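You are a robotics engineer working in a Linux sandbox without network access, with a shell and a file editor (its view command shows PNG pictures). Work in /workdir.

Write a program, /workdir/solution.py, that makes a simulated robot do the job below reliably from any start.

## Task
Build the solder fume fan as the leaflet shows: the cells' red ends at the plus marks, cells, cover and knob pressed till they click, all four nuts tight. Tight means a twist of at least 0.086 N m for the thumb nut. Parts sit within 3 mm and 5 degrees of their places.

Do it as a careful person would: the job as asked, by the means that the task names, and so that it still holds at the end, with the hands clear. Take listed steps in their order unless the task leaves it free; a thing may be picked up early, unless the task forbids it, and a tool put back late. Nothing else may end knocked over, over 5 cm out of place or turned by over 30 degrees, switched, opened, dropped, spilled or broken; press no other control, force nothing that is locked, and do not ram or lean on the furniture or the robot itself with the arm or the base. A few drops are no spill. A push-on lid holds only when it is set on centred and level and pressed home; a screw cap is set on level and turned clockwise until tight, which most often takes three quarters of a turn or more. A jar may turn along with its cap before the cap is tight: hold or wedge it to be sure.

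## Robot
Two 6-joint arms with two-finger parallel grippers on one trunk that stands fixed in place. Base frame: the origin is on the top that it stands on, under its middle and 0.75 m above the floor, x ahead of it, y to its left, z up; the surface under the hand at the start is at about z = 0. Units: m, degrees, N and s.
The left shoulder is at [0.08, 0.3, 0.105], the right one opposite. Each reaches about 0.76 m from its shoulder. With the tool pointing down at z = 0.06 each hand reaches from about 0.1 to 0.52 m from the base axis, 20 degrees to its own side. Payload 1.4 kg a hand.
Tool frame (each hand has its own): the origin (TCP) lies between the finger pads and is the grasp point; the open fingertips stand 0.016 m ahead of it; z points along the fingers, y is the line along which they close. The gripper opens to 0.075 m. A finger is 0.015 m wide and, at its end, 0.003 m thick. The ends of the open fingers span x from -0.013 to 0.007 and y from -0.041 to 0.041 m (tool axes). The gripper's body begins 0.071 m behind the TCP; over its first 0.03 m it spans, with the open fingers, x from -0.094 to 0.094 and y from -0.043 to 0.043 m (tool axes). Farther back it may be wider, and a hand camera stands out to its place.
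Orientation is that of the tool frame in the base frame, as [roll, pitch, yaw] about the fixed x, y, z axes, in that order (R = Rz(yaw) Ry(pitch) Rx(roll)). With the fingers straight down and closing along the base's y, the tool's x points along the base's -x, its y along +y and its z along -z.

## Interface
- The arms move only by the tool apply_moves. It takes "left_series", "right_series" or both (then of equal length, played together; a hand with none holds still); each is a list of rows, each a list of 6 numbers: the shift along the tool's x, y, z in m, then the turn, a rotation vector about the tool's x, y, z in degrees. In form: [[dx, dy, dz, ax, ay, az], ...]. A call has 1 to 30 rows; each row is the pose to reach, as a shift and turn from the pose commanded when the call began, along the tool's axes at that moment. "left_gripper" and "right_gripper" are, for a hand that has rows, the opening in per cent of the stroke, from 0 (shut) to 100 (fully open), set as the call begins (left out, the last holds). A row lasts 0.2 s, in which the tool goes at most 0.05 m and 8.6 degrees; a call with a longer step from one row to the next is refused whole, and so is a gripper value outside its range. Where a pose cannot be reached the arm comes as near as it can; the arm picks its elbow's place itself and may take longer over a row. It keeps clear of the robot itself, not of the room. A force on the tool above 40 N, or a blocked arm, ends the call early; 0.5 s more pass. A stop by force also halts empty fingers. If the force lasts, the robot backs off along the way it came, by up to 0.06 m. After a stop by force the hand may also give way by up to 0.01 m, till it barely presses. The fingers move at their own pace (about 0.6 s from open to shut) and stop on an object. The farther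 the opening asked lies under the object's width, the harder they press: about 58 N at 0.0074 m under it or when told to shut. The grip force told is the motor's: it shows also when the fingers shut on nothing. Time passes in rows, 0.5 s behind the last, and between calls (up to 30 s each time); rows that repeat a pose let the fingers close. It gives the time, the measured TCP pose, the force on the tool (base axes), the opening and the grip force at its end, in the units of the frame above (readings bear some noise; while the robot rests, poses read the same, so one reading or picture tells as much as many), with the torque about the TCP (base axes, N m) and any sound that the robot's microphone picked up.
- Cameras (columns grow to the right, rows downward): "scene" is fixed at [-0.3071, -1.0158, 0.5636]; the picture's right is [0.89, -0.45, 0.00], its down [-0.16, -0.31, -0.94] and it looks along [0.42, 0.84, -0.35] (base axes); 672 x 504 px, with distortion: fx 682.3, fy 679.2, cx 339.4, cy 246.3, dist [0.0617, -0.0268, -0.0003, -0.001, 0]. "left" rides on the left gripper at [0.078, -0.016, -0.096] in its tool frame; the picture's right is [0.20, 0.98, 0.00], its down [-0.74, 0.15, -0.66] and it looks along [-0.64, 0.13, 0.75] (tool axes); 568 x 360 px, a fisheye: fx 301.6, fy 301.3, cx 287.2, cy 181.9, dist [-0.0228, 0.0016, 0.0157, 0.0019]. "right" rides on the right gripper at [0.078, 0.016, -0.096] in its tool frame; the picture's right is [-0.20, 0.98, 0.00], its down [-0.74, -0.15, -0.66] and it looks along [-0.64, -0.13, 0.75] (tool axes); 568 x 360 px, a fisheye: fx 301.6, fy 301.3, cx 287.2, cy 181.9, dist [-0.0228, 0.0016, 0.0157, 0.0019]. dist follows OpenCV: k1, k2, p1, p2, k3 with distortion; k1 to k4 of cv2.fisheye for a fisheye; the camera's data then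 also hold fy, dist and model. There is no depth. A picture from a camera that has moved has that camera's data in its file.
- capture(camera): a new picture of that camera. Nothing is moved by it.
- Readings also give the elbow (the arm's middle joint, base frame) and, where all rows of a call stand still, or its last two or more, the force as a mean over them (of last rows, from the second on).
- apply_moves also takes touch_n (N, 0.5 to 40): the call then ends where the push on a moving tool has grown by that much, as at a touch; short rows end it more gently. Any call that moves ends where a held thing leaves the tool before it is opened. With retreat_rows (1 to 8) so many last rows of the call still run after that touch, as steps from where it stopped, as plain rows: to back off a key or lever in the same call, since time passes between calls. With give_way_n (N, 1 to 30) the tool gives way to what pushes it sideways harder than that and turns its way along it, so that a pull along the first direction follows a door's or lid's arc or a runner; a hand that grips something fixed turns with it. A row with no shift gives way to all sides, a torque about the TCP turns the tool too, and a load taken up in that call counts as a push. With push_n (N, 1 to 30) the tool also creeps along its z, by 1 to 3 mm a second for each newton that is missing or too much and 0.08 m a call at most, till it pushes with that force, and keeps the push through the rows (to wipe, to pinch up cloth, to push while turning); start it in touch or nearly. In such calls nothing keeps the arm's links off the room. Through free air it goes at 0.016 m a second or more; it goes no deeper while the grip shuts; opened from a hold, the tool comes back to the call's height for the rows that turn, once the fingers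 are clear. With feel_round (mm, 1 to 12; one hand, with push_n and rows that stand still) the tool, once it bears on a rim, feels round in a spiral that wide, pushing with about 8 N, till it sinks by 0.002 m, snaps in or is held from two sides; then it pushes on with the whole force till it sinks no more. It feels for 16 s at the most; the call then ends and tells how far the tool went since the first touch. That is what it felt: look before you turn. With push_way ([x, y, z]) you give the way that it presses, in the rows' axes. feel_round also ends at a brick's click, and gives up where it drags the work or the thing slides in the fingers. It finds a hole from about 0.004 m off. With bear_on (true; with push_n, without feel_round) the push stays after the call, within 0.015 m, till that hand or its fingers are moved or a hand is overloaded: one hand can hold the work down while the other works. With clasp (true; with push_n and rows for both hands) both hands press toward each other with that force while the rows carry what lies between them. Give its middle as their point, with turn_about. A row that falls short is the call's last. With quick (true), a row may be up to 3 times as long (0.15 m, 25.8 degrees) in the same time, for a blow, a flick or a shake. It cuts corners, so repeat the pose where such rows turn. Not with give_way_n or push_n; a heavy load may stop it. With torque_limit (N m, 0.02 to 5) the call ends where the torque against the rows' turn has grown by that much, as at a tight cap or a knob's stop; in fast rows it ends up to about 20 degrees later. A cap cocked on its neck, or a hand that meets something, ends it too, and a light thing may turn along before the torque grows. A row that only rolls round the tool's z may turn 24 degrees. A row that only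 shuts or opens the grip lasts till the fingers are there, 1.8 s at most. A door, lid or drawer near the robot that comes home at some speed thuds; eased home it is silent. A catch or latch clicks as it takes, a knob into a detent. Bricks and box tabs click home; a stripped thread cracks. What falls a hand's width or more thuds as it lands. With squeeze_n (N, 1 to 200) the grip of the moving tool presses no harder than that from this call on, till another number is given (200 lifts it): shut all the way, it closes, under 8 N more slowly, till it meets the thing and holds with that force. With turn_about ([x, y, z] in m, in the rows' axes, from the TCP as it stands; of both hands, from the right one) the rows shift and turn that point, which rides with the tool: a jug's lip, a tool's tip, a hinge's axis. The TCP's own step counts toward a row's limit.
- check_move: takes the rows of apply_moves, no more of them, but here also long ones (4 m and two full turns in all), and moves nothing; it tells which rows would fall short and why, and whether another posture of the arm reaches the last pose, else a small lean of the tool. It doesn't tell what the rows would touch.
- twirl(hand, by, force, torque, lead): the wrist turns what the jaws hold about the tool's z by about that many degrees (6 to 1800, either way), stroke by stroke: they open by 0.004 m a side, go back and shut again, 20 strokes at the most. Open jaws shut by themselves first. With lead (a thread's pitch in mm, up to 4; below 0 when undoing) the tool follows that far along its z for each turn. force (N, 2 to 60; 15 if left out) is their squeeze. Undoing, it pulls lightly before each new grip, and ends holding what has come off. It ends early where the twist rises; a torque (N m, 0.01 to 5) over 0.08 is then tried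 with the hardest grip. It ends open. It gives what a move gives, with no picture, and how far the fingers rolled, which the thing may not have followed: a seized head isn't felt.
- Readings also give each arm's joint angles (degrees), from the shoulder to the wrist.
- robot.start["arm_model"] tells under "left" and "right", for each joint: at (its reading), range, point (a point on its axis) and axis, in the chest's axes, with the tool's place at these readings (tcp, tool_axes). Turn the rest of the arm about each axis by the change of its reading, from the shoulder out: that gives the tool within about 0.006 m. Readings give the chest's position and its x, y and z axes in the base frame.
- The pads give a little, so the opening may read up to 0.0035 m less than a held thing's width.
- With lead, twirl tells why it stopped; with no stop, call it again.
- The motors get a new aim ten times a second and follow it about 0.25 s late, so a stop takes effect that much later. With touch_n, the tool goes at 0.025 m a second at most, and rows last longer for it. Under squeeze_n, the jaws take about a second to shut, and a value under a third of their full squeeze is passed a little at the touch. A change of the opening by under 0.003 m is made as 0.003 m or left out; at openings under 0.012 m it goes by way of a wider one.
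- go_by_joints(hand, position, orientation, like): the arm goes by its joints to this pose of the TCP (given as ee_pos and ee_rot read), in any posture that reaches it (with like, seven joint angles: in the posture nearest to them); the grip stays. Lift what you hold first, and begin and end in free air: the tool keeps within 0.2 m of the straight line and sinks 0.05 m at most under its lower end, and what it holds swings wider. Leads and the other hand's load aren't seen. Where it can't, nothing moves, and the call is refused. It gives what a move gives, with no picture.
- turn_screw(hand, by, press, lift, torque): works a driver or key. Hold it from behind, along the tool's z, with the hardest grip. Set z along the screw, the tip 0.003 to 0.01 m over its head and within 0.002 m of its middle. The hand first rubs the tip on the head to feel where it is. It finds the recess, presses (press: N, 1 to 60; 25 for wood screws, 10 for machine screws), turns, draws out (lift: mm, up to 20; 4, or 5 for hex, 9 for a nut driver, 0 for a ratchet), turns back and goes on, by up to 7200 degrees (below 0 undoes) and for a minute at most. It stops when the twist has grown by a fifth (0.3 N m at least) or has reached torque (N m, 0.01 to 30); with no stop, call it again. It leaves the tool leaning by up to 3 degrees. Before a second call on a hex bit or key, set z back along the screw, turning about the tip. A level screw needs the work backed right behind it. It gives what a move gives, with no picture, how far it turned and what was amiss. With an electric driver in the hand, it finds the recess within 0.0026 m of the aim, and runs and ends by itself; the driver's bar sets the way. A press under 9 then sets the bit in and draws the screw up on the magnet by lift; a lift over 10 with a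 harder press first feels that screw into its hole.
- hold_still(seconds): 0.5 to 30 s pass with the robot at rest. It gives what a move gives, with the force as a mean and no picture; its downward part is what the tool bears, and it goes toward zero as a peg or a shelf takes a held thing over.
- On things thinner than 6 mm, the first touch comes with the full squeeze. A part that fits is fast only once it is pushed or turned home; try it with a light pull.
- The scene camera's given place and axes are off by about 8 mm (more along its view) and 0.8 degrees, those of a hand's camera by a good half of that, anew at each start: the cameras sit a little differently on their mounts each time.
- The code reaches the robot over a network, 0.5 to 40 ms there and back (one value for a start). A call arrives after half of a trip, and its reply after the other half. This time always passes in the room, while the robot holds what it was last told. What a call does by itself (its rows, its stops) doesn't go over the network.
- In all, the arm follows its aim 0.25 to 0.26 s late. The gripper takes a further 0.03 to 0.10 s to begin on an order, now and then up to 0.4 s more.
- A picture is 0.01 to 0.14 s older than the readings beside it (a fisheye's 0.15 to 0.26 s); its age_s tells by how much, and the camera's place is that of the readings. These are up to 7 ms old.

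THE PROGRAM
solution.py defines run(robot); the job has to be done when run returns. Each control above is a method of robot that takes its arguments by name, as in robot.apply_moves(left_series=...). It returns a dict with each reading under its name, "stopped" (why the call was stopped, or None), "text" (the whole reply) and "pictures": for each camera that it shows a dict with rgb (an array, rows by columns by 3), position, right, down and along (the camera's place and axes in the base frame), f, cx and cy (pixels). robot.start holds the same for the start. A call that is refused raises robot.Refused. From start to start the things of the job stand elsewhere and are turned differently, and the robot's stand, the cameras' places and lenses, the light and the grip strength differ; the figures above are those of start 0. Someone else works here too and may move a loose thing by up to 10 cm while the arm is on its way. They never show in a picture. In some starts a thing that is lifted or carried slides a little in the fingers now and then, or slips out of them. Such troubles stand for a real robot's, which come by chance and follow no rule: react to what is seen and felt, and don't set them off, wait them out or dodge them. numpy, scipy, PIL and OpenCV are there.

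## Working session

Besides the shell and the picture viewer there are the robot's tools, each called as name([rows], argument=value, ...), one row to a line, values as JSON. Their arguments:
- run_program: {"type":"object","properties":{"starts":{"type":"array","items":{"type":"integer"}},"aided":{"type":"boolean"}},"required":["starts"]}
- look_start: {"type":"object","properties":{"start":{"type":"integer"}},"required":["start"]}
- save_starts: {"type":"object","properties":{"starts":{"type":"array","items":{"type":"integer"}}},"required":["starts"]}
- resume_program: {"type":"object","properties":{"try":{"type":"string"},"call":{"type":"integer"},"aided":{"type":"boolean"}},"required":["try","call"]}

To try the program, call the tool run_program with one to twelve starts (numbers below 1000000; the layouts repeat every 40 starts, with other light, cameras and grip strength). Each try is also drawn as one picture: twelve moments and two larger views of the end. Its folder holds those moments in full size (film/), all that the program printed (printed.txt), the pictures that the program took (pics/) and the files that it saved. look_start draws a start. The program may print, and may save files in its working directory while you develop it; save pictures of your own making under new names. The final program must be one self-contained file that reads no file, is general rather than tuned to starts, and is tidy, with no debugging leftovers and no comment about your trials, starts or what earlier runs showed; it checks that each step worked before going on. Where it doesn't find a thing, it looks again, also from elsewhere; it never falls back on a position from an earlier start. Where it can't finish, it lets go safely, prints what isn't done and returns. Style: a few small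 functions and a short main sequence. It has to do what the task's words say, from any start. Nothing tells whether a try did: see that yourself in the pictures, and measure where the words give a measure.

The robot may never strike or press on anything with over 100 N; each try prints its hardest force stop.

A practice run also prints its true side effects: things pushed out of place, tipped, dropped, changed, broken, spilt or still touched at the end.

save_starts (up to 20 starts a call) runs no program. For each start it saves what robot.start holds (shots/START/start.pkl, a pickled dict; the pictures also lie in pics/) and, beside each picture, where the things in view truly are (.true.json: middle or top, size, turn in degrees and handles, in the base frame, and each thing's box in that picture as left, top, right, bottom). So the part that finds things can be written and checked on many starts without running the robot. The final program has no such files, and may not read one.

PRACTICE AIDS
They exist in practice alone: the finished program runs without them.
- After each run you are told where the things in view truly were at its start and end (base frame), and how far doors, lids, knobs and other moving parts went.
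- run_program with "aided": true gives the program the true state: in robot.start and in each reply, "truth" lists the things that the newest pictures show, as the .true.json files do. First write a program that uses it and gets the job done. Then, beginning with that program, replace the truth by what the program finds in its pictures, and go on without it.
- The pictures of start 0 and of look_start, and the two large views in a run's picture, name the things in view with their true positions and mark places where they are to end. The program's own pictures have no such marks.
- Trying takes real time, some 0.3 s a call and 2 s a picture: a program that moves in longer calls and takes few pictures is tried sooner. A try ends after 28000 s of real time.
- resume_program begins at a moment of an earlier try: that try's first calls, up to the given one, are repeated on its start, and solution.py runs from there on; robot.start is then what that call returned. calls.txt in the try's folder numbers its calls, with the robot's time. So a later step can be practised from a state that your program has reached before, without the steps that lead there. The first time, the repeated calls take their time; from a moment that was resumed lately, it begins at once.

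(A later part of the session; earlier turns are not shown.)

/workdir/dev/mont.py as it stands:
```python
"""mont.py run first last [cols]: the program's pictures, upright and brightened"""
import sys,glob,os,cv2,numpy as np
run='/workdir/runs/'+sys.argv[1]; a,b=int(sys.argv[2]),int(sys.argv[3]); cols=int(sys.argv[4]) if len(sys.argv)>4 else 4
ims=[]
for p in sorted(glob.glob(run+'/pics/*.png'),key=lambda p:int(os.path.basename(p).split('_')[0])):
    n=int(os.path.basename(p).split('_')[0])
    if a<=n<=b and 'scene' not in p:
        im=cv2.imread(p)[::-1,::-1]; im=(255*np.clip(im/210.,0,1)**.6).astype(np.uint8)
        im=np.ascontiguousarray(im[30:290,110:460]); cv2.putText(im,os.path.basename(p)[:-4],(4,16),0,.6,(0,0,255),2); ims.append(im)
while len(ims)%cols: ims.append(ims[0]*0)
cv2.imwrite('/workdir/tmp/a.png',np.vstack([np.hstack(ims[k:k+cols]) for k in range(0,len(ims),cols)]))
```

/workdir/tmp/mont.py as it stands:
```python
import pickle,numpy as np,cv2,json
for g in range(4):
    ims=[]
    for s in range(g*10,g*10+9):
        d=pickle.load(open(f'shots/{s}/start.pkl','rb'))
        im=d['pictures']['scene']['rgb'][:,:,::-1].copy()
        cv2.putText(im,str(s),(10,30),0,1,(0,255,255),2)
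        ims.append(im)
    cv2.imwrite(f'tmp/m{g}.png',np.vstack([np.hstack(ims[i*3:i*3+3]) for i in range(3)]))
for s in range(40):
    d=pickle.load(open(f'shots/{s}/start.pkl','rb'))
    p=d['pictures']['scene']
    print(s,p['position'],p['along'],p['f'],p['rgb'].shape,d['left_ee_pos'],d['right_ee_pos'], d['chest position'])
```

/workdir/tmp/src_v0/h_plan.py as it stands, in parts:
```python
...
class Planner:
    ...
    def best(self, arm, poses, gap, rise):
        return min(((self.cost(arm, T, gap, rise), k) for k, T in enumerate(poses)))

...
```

View /workdir/tmp/a.png

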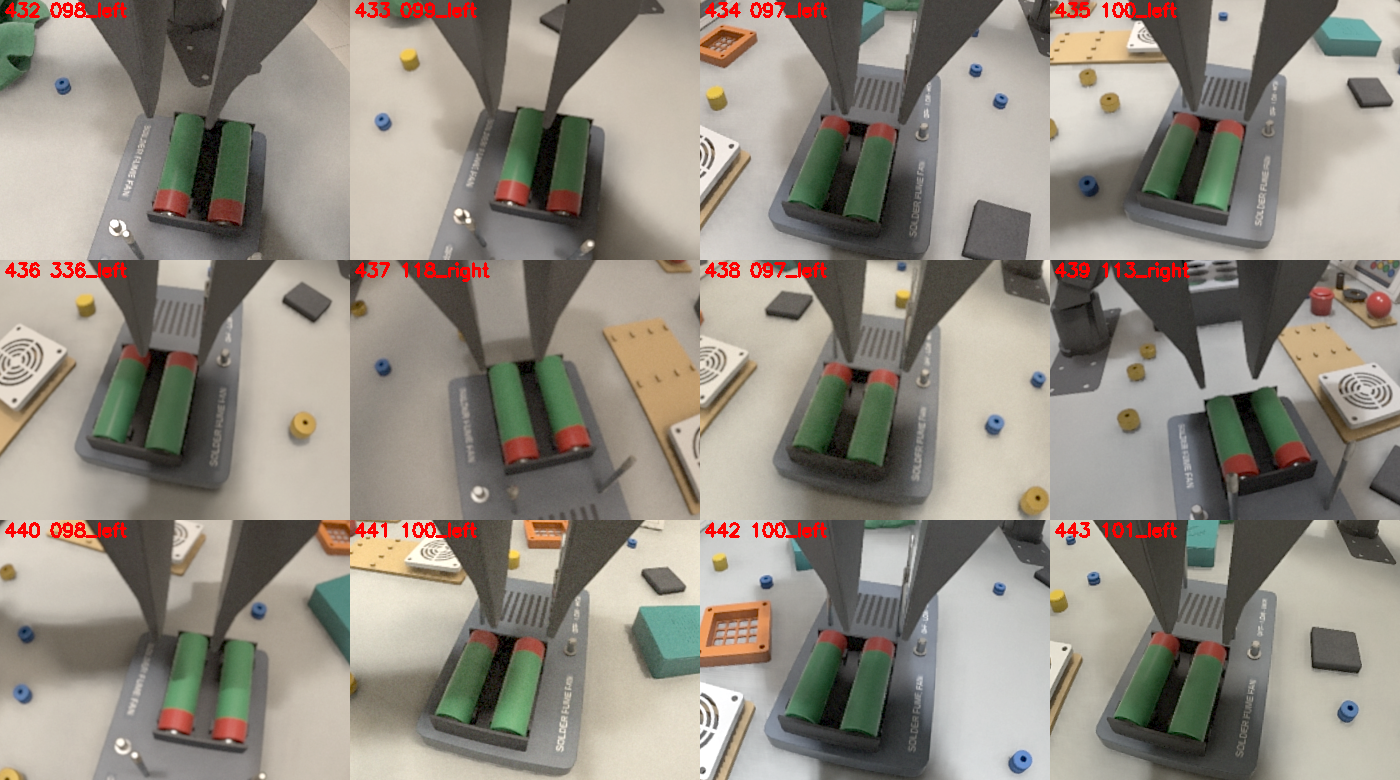

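```bash
cd /workdir; cat > dev/holderpics.py <<'EOF'
import sys,glob,os,json,cv2,numpy as np
bases={432:(.144,-.086),433:(.242,.004),434:(.259,-.008),435:(.174,.063),436:(.243,-.017),437:(.251,.038),438:(.201,.009),439:(.21,.058),440:(.19,-.067),441:(.255,-.033),442:(.266,-.012),443:(.251,-.008)}
ims=[]
for s,b in bases.items():
    run='/workdir/runs/039_start%d'%s; best=None
    for p in sorted(glob.glob(run+'/pics/0[0-4]*_[lr]*.png')):
        c=json.load(open(p[:-4]+'.json')); d=np.r_[b,.018]-c['position']; v=np.array([c['right'],c['down'],c['along']])@d
        a=np.arctan2(np.hypot(*v[:2]),v[2]); px=v[:2]/np.hypot(*v[:2])*a*c['f']+(c['cx'],c['cy'])
        if not(70<px[0]<498 and 60<px[1]<170): continue
        sc=-d[2]/np.linalg.norm(d)**2
        if best is None or sc>best[0]: best=sc,p,px
    _,p,px=best; im=cv2.imread(p); im=cv2.getRectSubPix(im,(200,160),tuple(map(float,px)))[::-1,::-1]
    im=(255*np.clip(im/210.,0,1)**.6).astype(np.uint8); im=cv2.resize(im,None,fx=1.75,fy=1.75,interpolation=cv2.INTER_CUBIC)
    cv2.putText(im,'%d %s'%(s,os.path.basename(p)[:-4]),(4,16),0,.6,(0,0,255),2); ims.append(im)
cv2.imwrite('/workdir/tmp/a.png',np.vstack([np.hstack(ims[k:k+4]) for k in range(0,len(ims),4)]))
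EOF
python dev/holderpics.py
```

```text
(no output)
```

View /workdir/tmp/a.png

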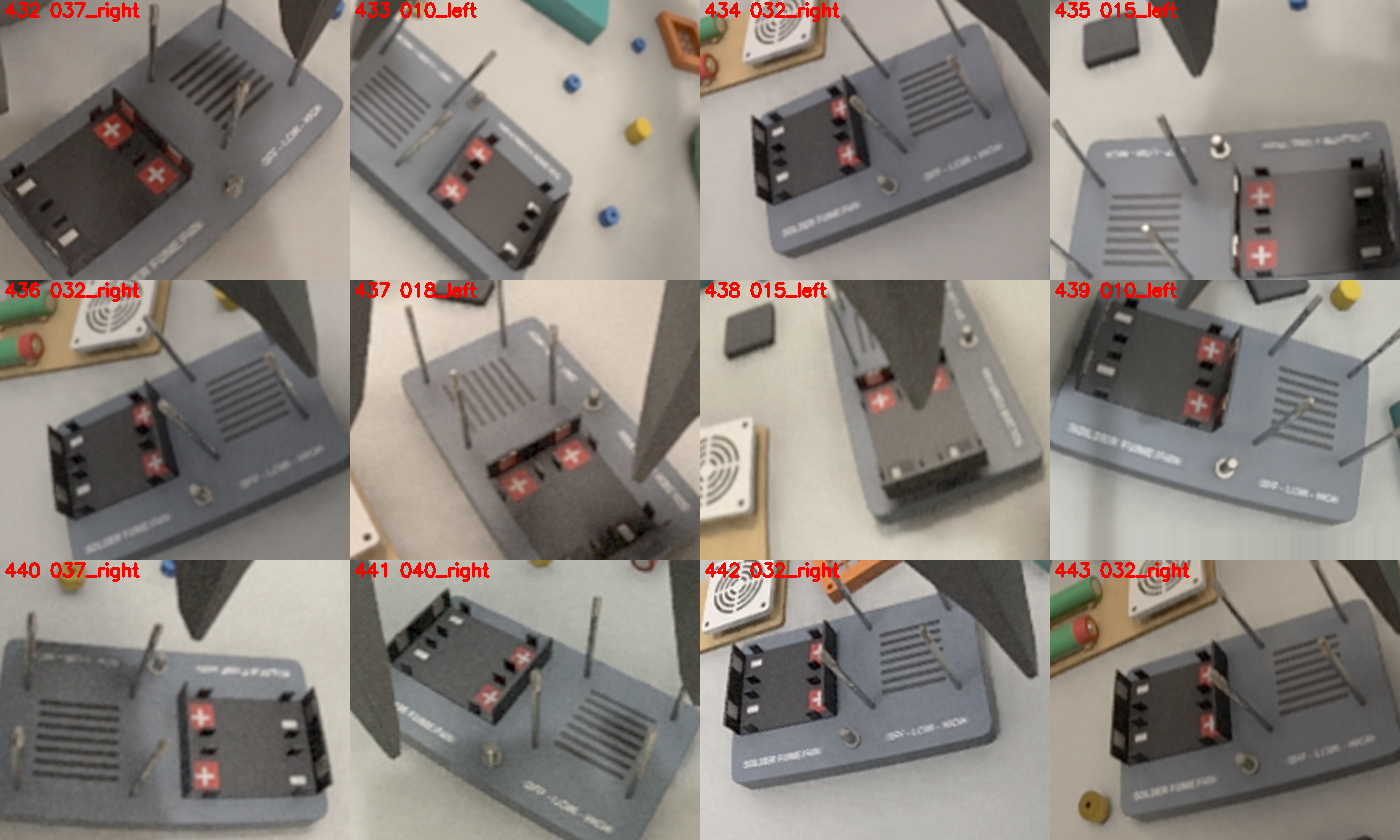

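```bash
cd /workdir; ls runs/039_start436/pics/*.png | sed 's/.*\///;s/_.*//' | sort -n | awk '$1>44 && $1<340' | tr '\n' ' '; cat runs/039_start436/printed.txt | cut -c1-200; python dev/mont.py 039_start436 45 100 4
```

```text
047 049 051 054 059 063 067 069 073 077 079 082 085 089 093 096 099 101 103 107 111 113 116 120 124 128 131 135 138 141 145 149 152 154 157 161 163 165 168 171 174 178 180 183 186 188 192 196 198 201 203 205 207 209 212 215 219 221 223 225 229 237 239 241 243 245 250 252 254 256 258 267 271 274 278 280 282 284 288 291 296 298 300 302 304 306 308 310 312 317 319 321 323 327 329 336 Setback: the left hand was stopped (stopped in row 5 (left hand): the held thing left the tool; the commanded pose is now the measured one).
Setback: the cell is not where it should be.
Setback: the cell needs another grip.
Setback: the left hand was stopped (stopped in row 5 (left hand): the held thing left the tool; the commanded pose is now the measured one).
Setback: the fingers did not get down round the cell.
Setback: the spacer needs another grip.
The fume fan is built.
```

View /workdir/tmp/a.png

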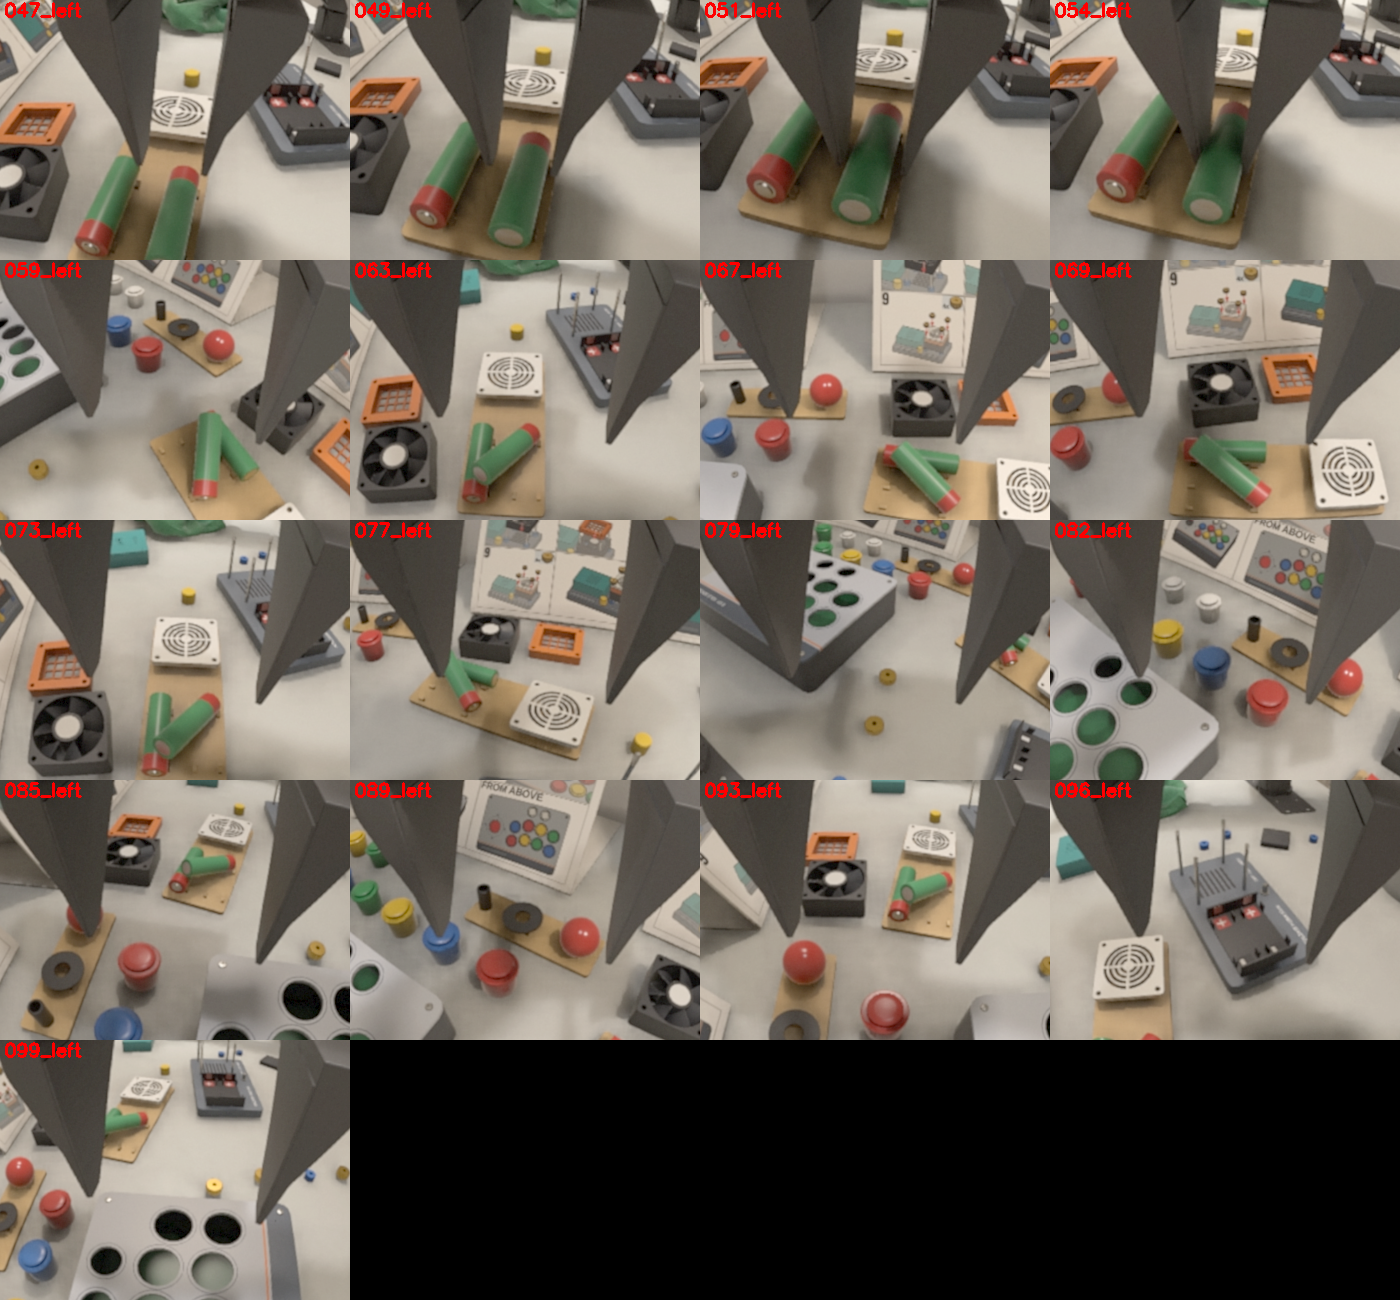

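```bash
cd /workdir; python dev/mont.py 039_start436 215 312 6; python -c "
import cv2;im=cv2.imread('tmp/a.png');cv2.imwrite('tmp/a.png',cv2.resize(im,None,fx=.75,fy=.75,interpolation=cv2.INTER_AREA))"
```

```text
(no output)
```

View /workdir/tmp/a.png

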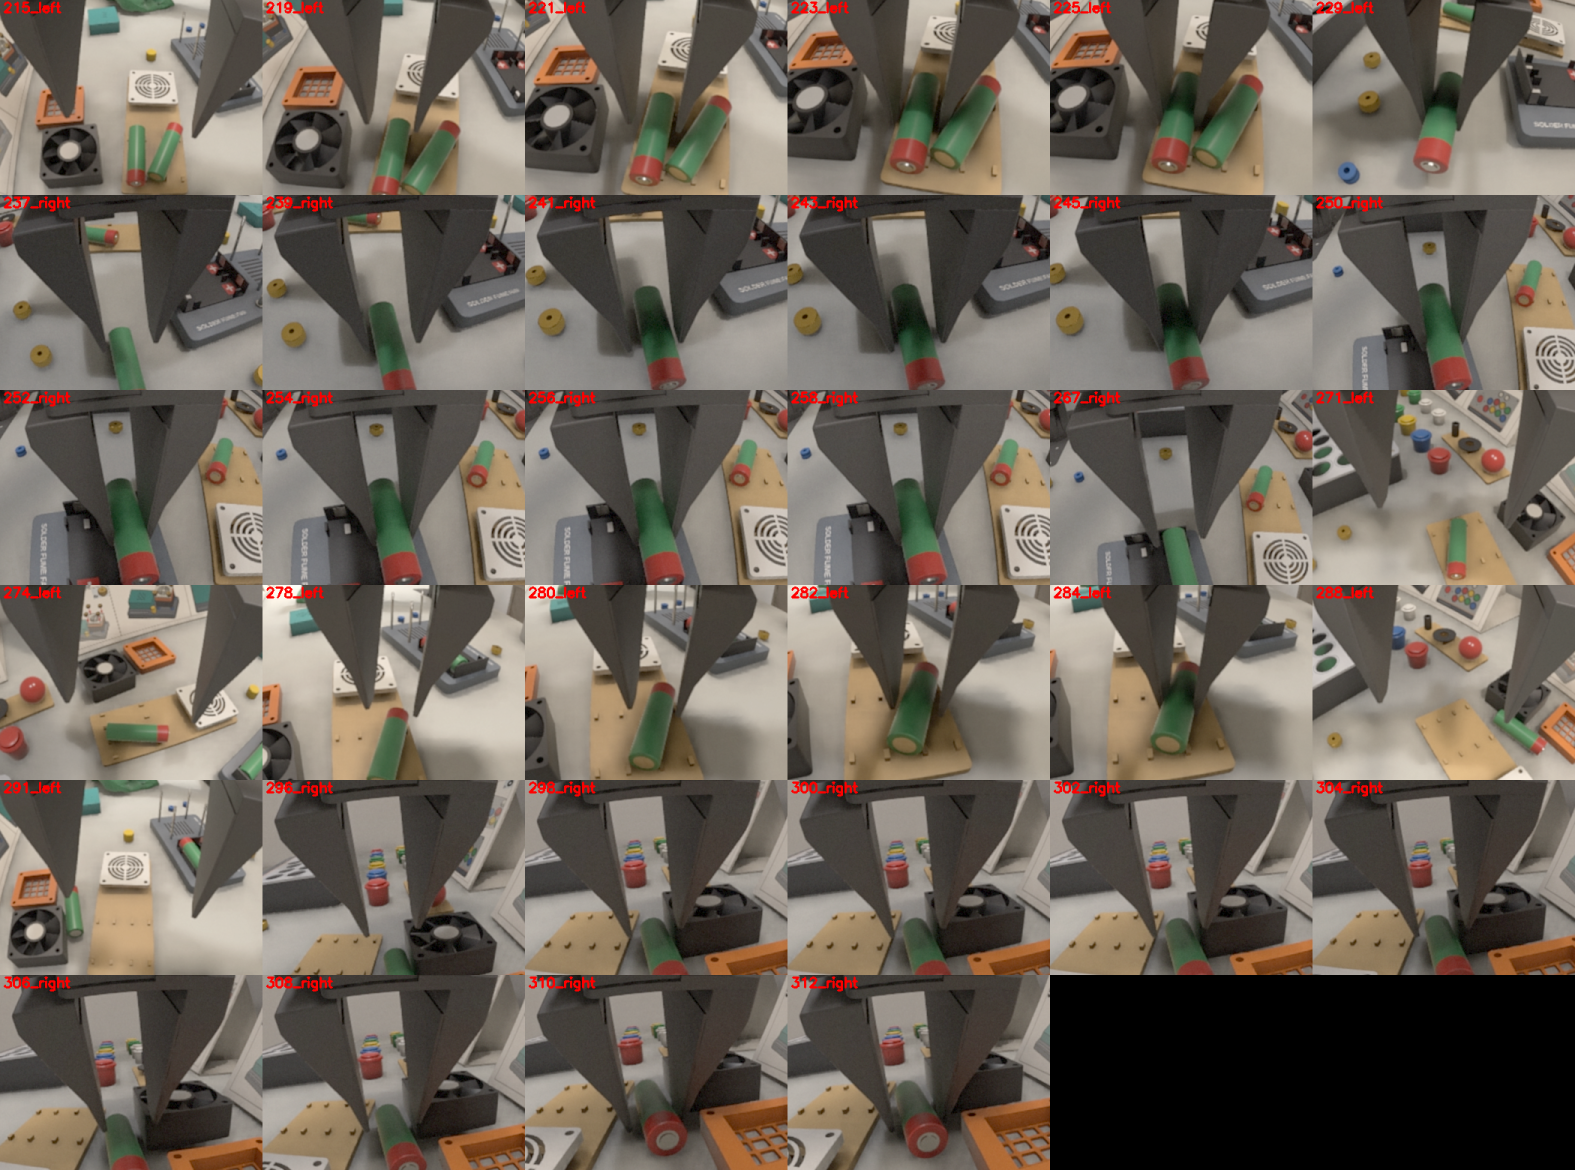

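```bash
cd /workdir; cat runs/039_start440/printed.txt | cut -c1-200; ls runs/039_start440/pics/*.png | sed 's/.*\///;s/.png//' | sort -n | awk -F_ '$1>100 && $1<330' | tr '\n' ' '; python dev/mont.py 039_start440 128 290 9; python -c "
import cv2;im=cv2.imread('tmp/a.png');cv2.imwrite('tmp/a.png',cv2.resize(im,None,fx=.55,fy=.55,interpolation=cv2.INTER_AREA))"
```

```text
Setback: the right hand was stopped (stopped in row 6 (right hand): the held thing left the tool; the commanded pose is now the measured one).
Setback: the spacer does not show between the fingers.
Setback: the spacer is not where it should be.
The fume fan is built.
103_right 105_right 107_right 110_right 114_right 116_right 127_right 130_right 133_right 135_right 137_right 142_right 144_right 154_right 158_right 160_right 162_right 166_right 171_right 176_left 178_left 180_left 182_left 184_left 189_left 191_left 193_left 195_left 204_left 207_left 210_left 212_left 214_left 216_left 221_left 223_left 225_left 235_left 240_left 242_left 244_left 253_left 256_left 258_left 261_left 263_left 267_left 269_left 278_left 282_right 285_right 289_right 291_right 293_right 295_right 299_right 301_right 304_right 312_right 316_left 319_left 321_left 323_left 327_left 329_left 
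```

View /workdir/tmp/a.png

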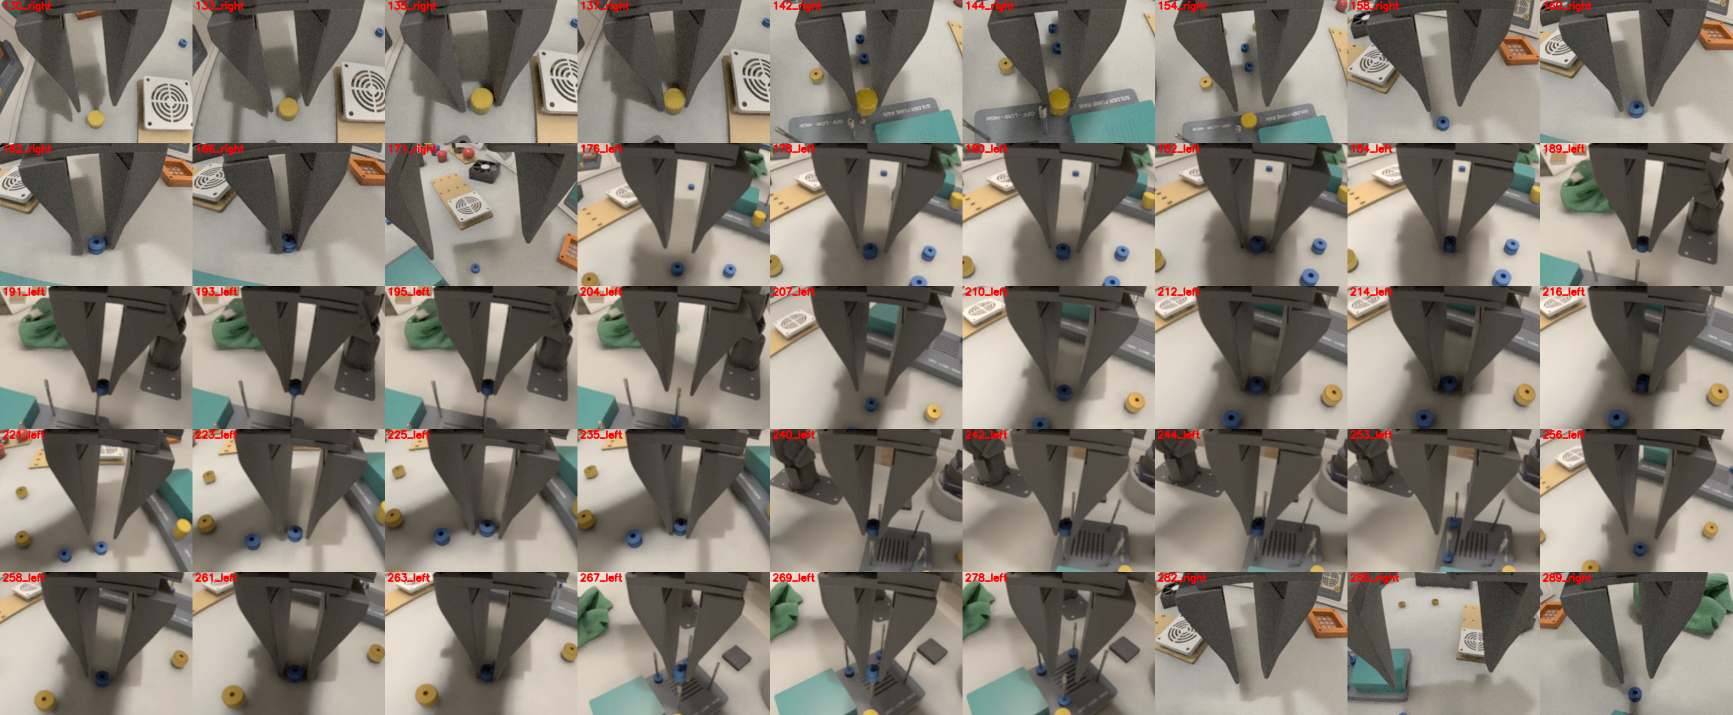

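```bash
cd /workdir; ls -d runs/*/ | wc -l; for f in runs/*/printed.txt; do n=$(grep -c "left the tool" $f); if [ $n -gt 0 ]; then echo "$(dirname $f | sed 's/runs.//') n=$n :: $(tail -n 3 $f | grep -E 'built|Not done' | cut -c1-80)"; fi; done; echo; for b in 034 035 036 037 038 039; do for f in runs/${b}_*/printed.txt; do echo "$(dirname $f | sed 's/runs.//') $(grep -E 'is built|Not done' $f | cut -c1-50)"; done; done | awk '{print}' | grep -v "is built" | head -20
```

```text
144
027_start0 n=2 :: 807 Not done: filter, guard, nut, nut, nut, nut.
027_start15 n=4 :: 300 Not done: spacer, spacer, fan, frame, filter, guard, nut, nut, nut, nut.
027_start18 n=6 :: 381 Not done: spacer, spacer, fan, frame, filter, guard, nut, nut, nut, nut.
027_start2 n=4 :: 351 Not done: spacer, spacer, spacer, fan, frame, filter, guard, nut, nut, nut, 
027_start24 n=3 :: 793 Not done: filter, guard, nut, nut, nut, nut.
027_start3 n=3 :: 662 Not done: spacer, fan, frame, filter, guard, nut, nut, nut, nut.
027_start37 n=2 :: 762 Not done: filter, guard, nut, nut, nut, nut.
027_start5 n=3 :: 469 Not done: spacer, fan, frame, filter, guard, nut, nut, nut, nut.
031_start14 n=1 :: 657 The fume fan is built.
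036_start208 n=1 :: 706 The fume fan is built.
037_start208 n=1 :: 681 The fume fan is built.
037_start213 n=1 :: 724 The fume fan is built.
037_start231 n=1 :: 927 Not done: nut.
037_start69 n=1 :: 1186 Not done: nut.
038_start69 n=1 :: 671 The fume fan is built.
039_start436 n=2 :: The fume fan is built.
039_start440 n=1 :: The fume fan is built.

034_start103 
034_start110 
034_start150 
034_start23 
034_start27 
034_start29 
034_start30 
034_start31 
034_start63 
035_start30 443 Not done: spacer, fan, frame, filter, guard, n
037_start210 470 Not done: filter, guard, nut, nut, nut, nut.
037_start231 927 Not done: nut.
037_start69 1186 Not done: nut.
```

```bash
cd /workdir; for r in 031_start14 036_start208 037_start208 037_start213 037_start231 037_start69 038_start69; do echo "== $r"; grep -B4 -A5 "left the tool" runs/$r/printed.txt | cut -c1-170; done
```

```text
== 031_start14
69 Setback: the left hand was stopped (stopped in row 5 (left hand): the held thing left the tool; the commanded pose is now the measured one).
657 The fume fan is built.
== 036_start208
69 Setback: the left hand was stopped (stopped in row 5 (left hand): the held thing left the tool; the commanded pose is now the measured one).
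104 Setback: the cell did not go home.
193 Setback: the spacer is not where it should be.
706 The fume fan is built.
== 037_start208
46 Setback: the left hand was stopped (stopped in row 5 (left hand): the held thing left the tool; the commanded pose is now the measured one).
681 The fume fan is built.
== 037_start213
68 Setback: the left hand was stopped (stopped in row 5 (left hand): the held thing left the tool; the commanded pose is now the measured one).
614 Setback: the nut is not where it should be.
724 The fume fan is built.
== 037_start231
210 Setback: the right hand was stopped (stopped in row 6 (right hand): the held thing left the tool; the commanded pose is now the measured one).
409 Setback: a nut is not on its rod.
416 Setback: the nut is not where it should be.
652 Setback: the nut is not where it should be.
682 Setback: the fingers did not get down round the nut.
701 Setback: the fingers did not get down round the nut.
== 037_start69
342 Setback: no way leads to a pose.
379 Setback: a nut is not on its rod.
551 Setback: a nut is not on its rod.
753 Setback: the base is not where it should be.
818 Setback: the right hand was stopped (stopped in row 9 (right hand): the held thing left the tool; the commanded pose is now the measured one).
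936 Setback: no nut was found.
1052 Setback: no nut was found.
1184 Setback: no nut was found.
1184 Giving up: the nut could not be fitted.
1186 Not done: nut.
== 038_start69
112 Setback: the knob is not where it should be.
271 Setback: the left hand was stopped (stopped in row 5 (left hand): the held thing left the tool; the commanded pose is now the measured one).
671 The fume fan is built.
```

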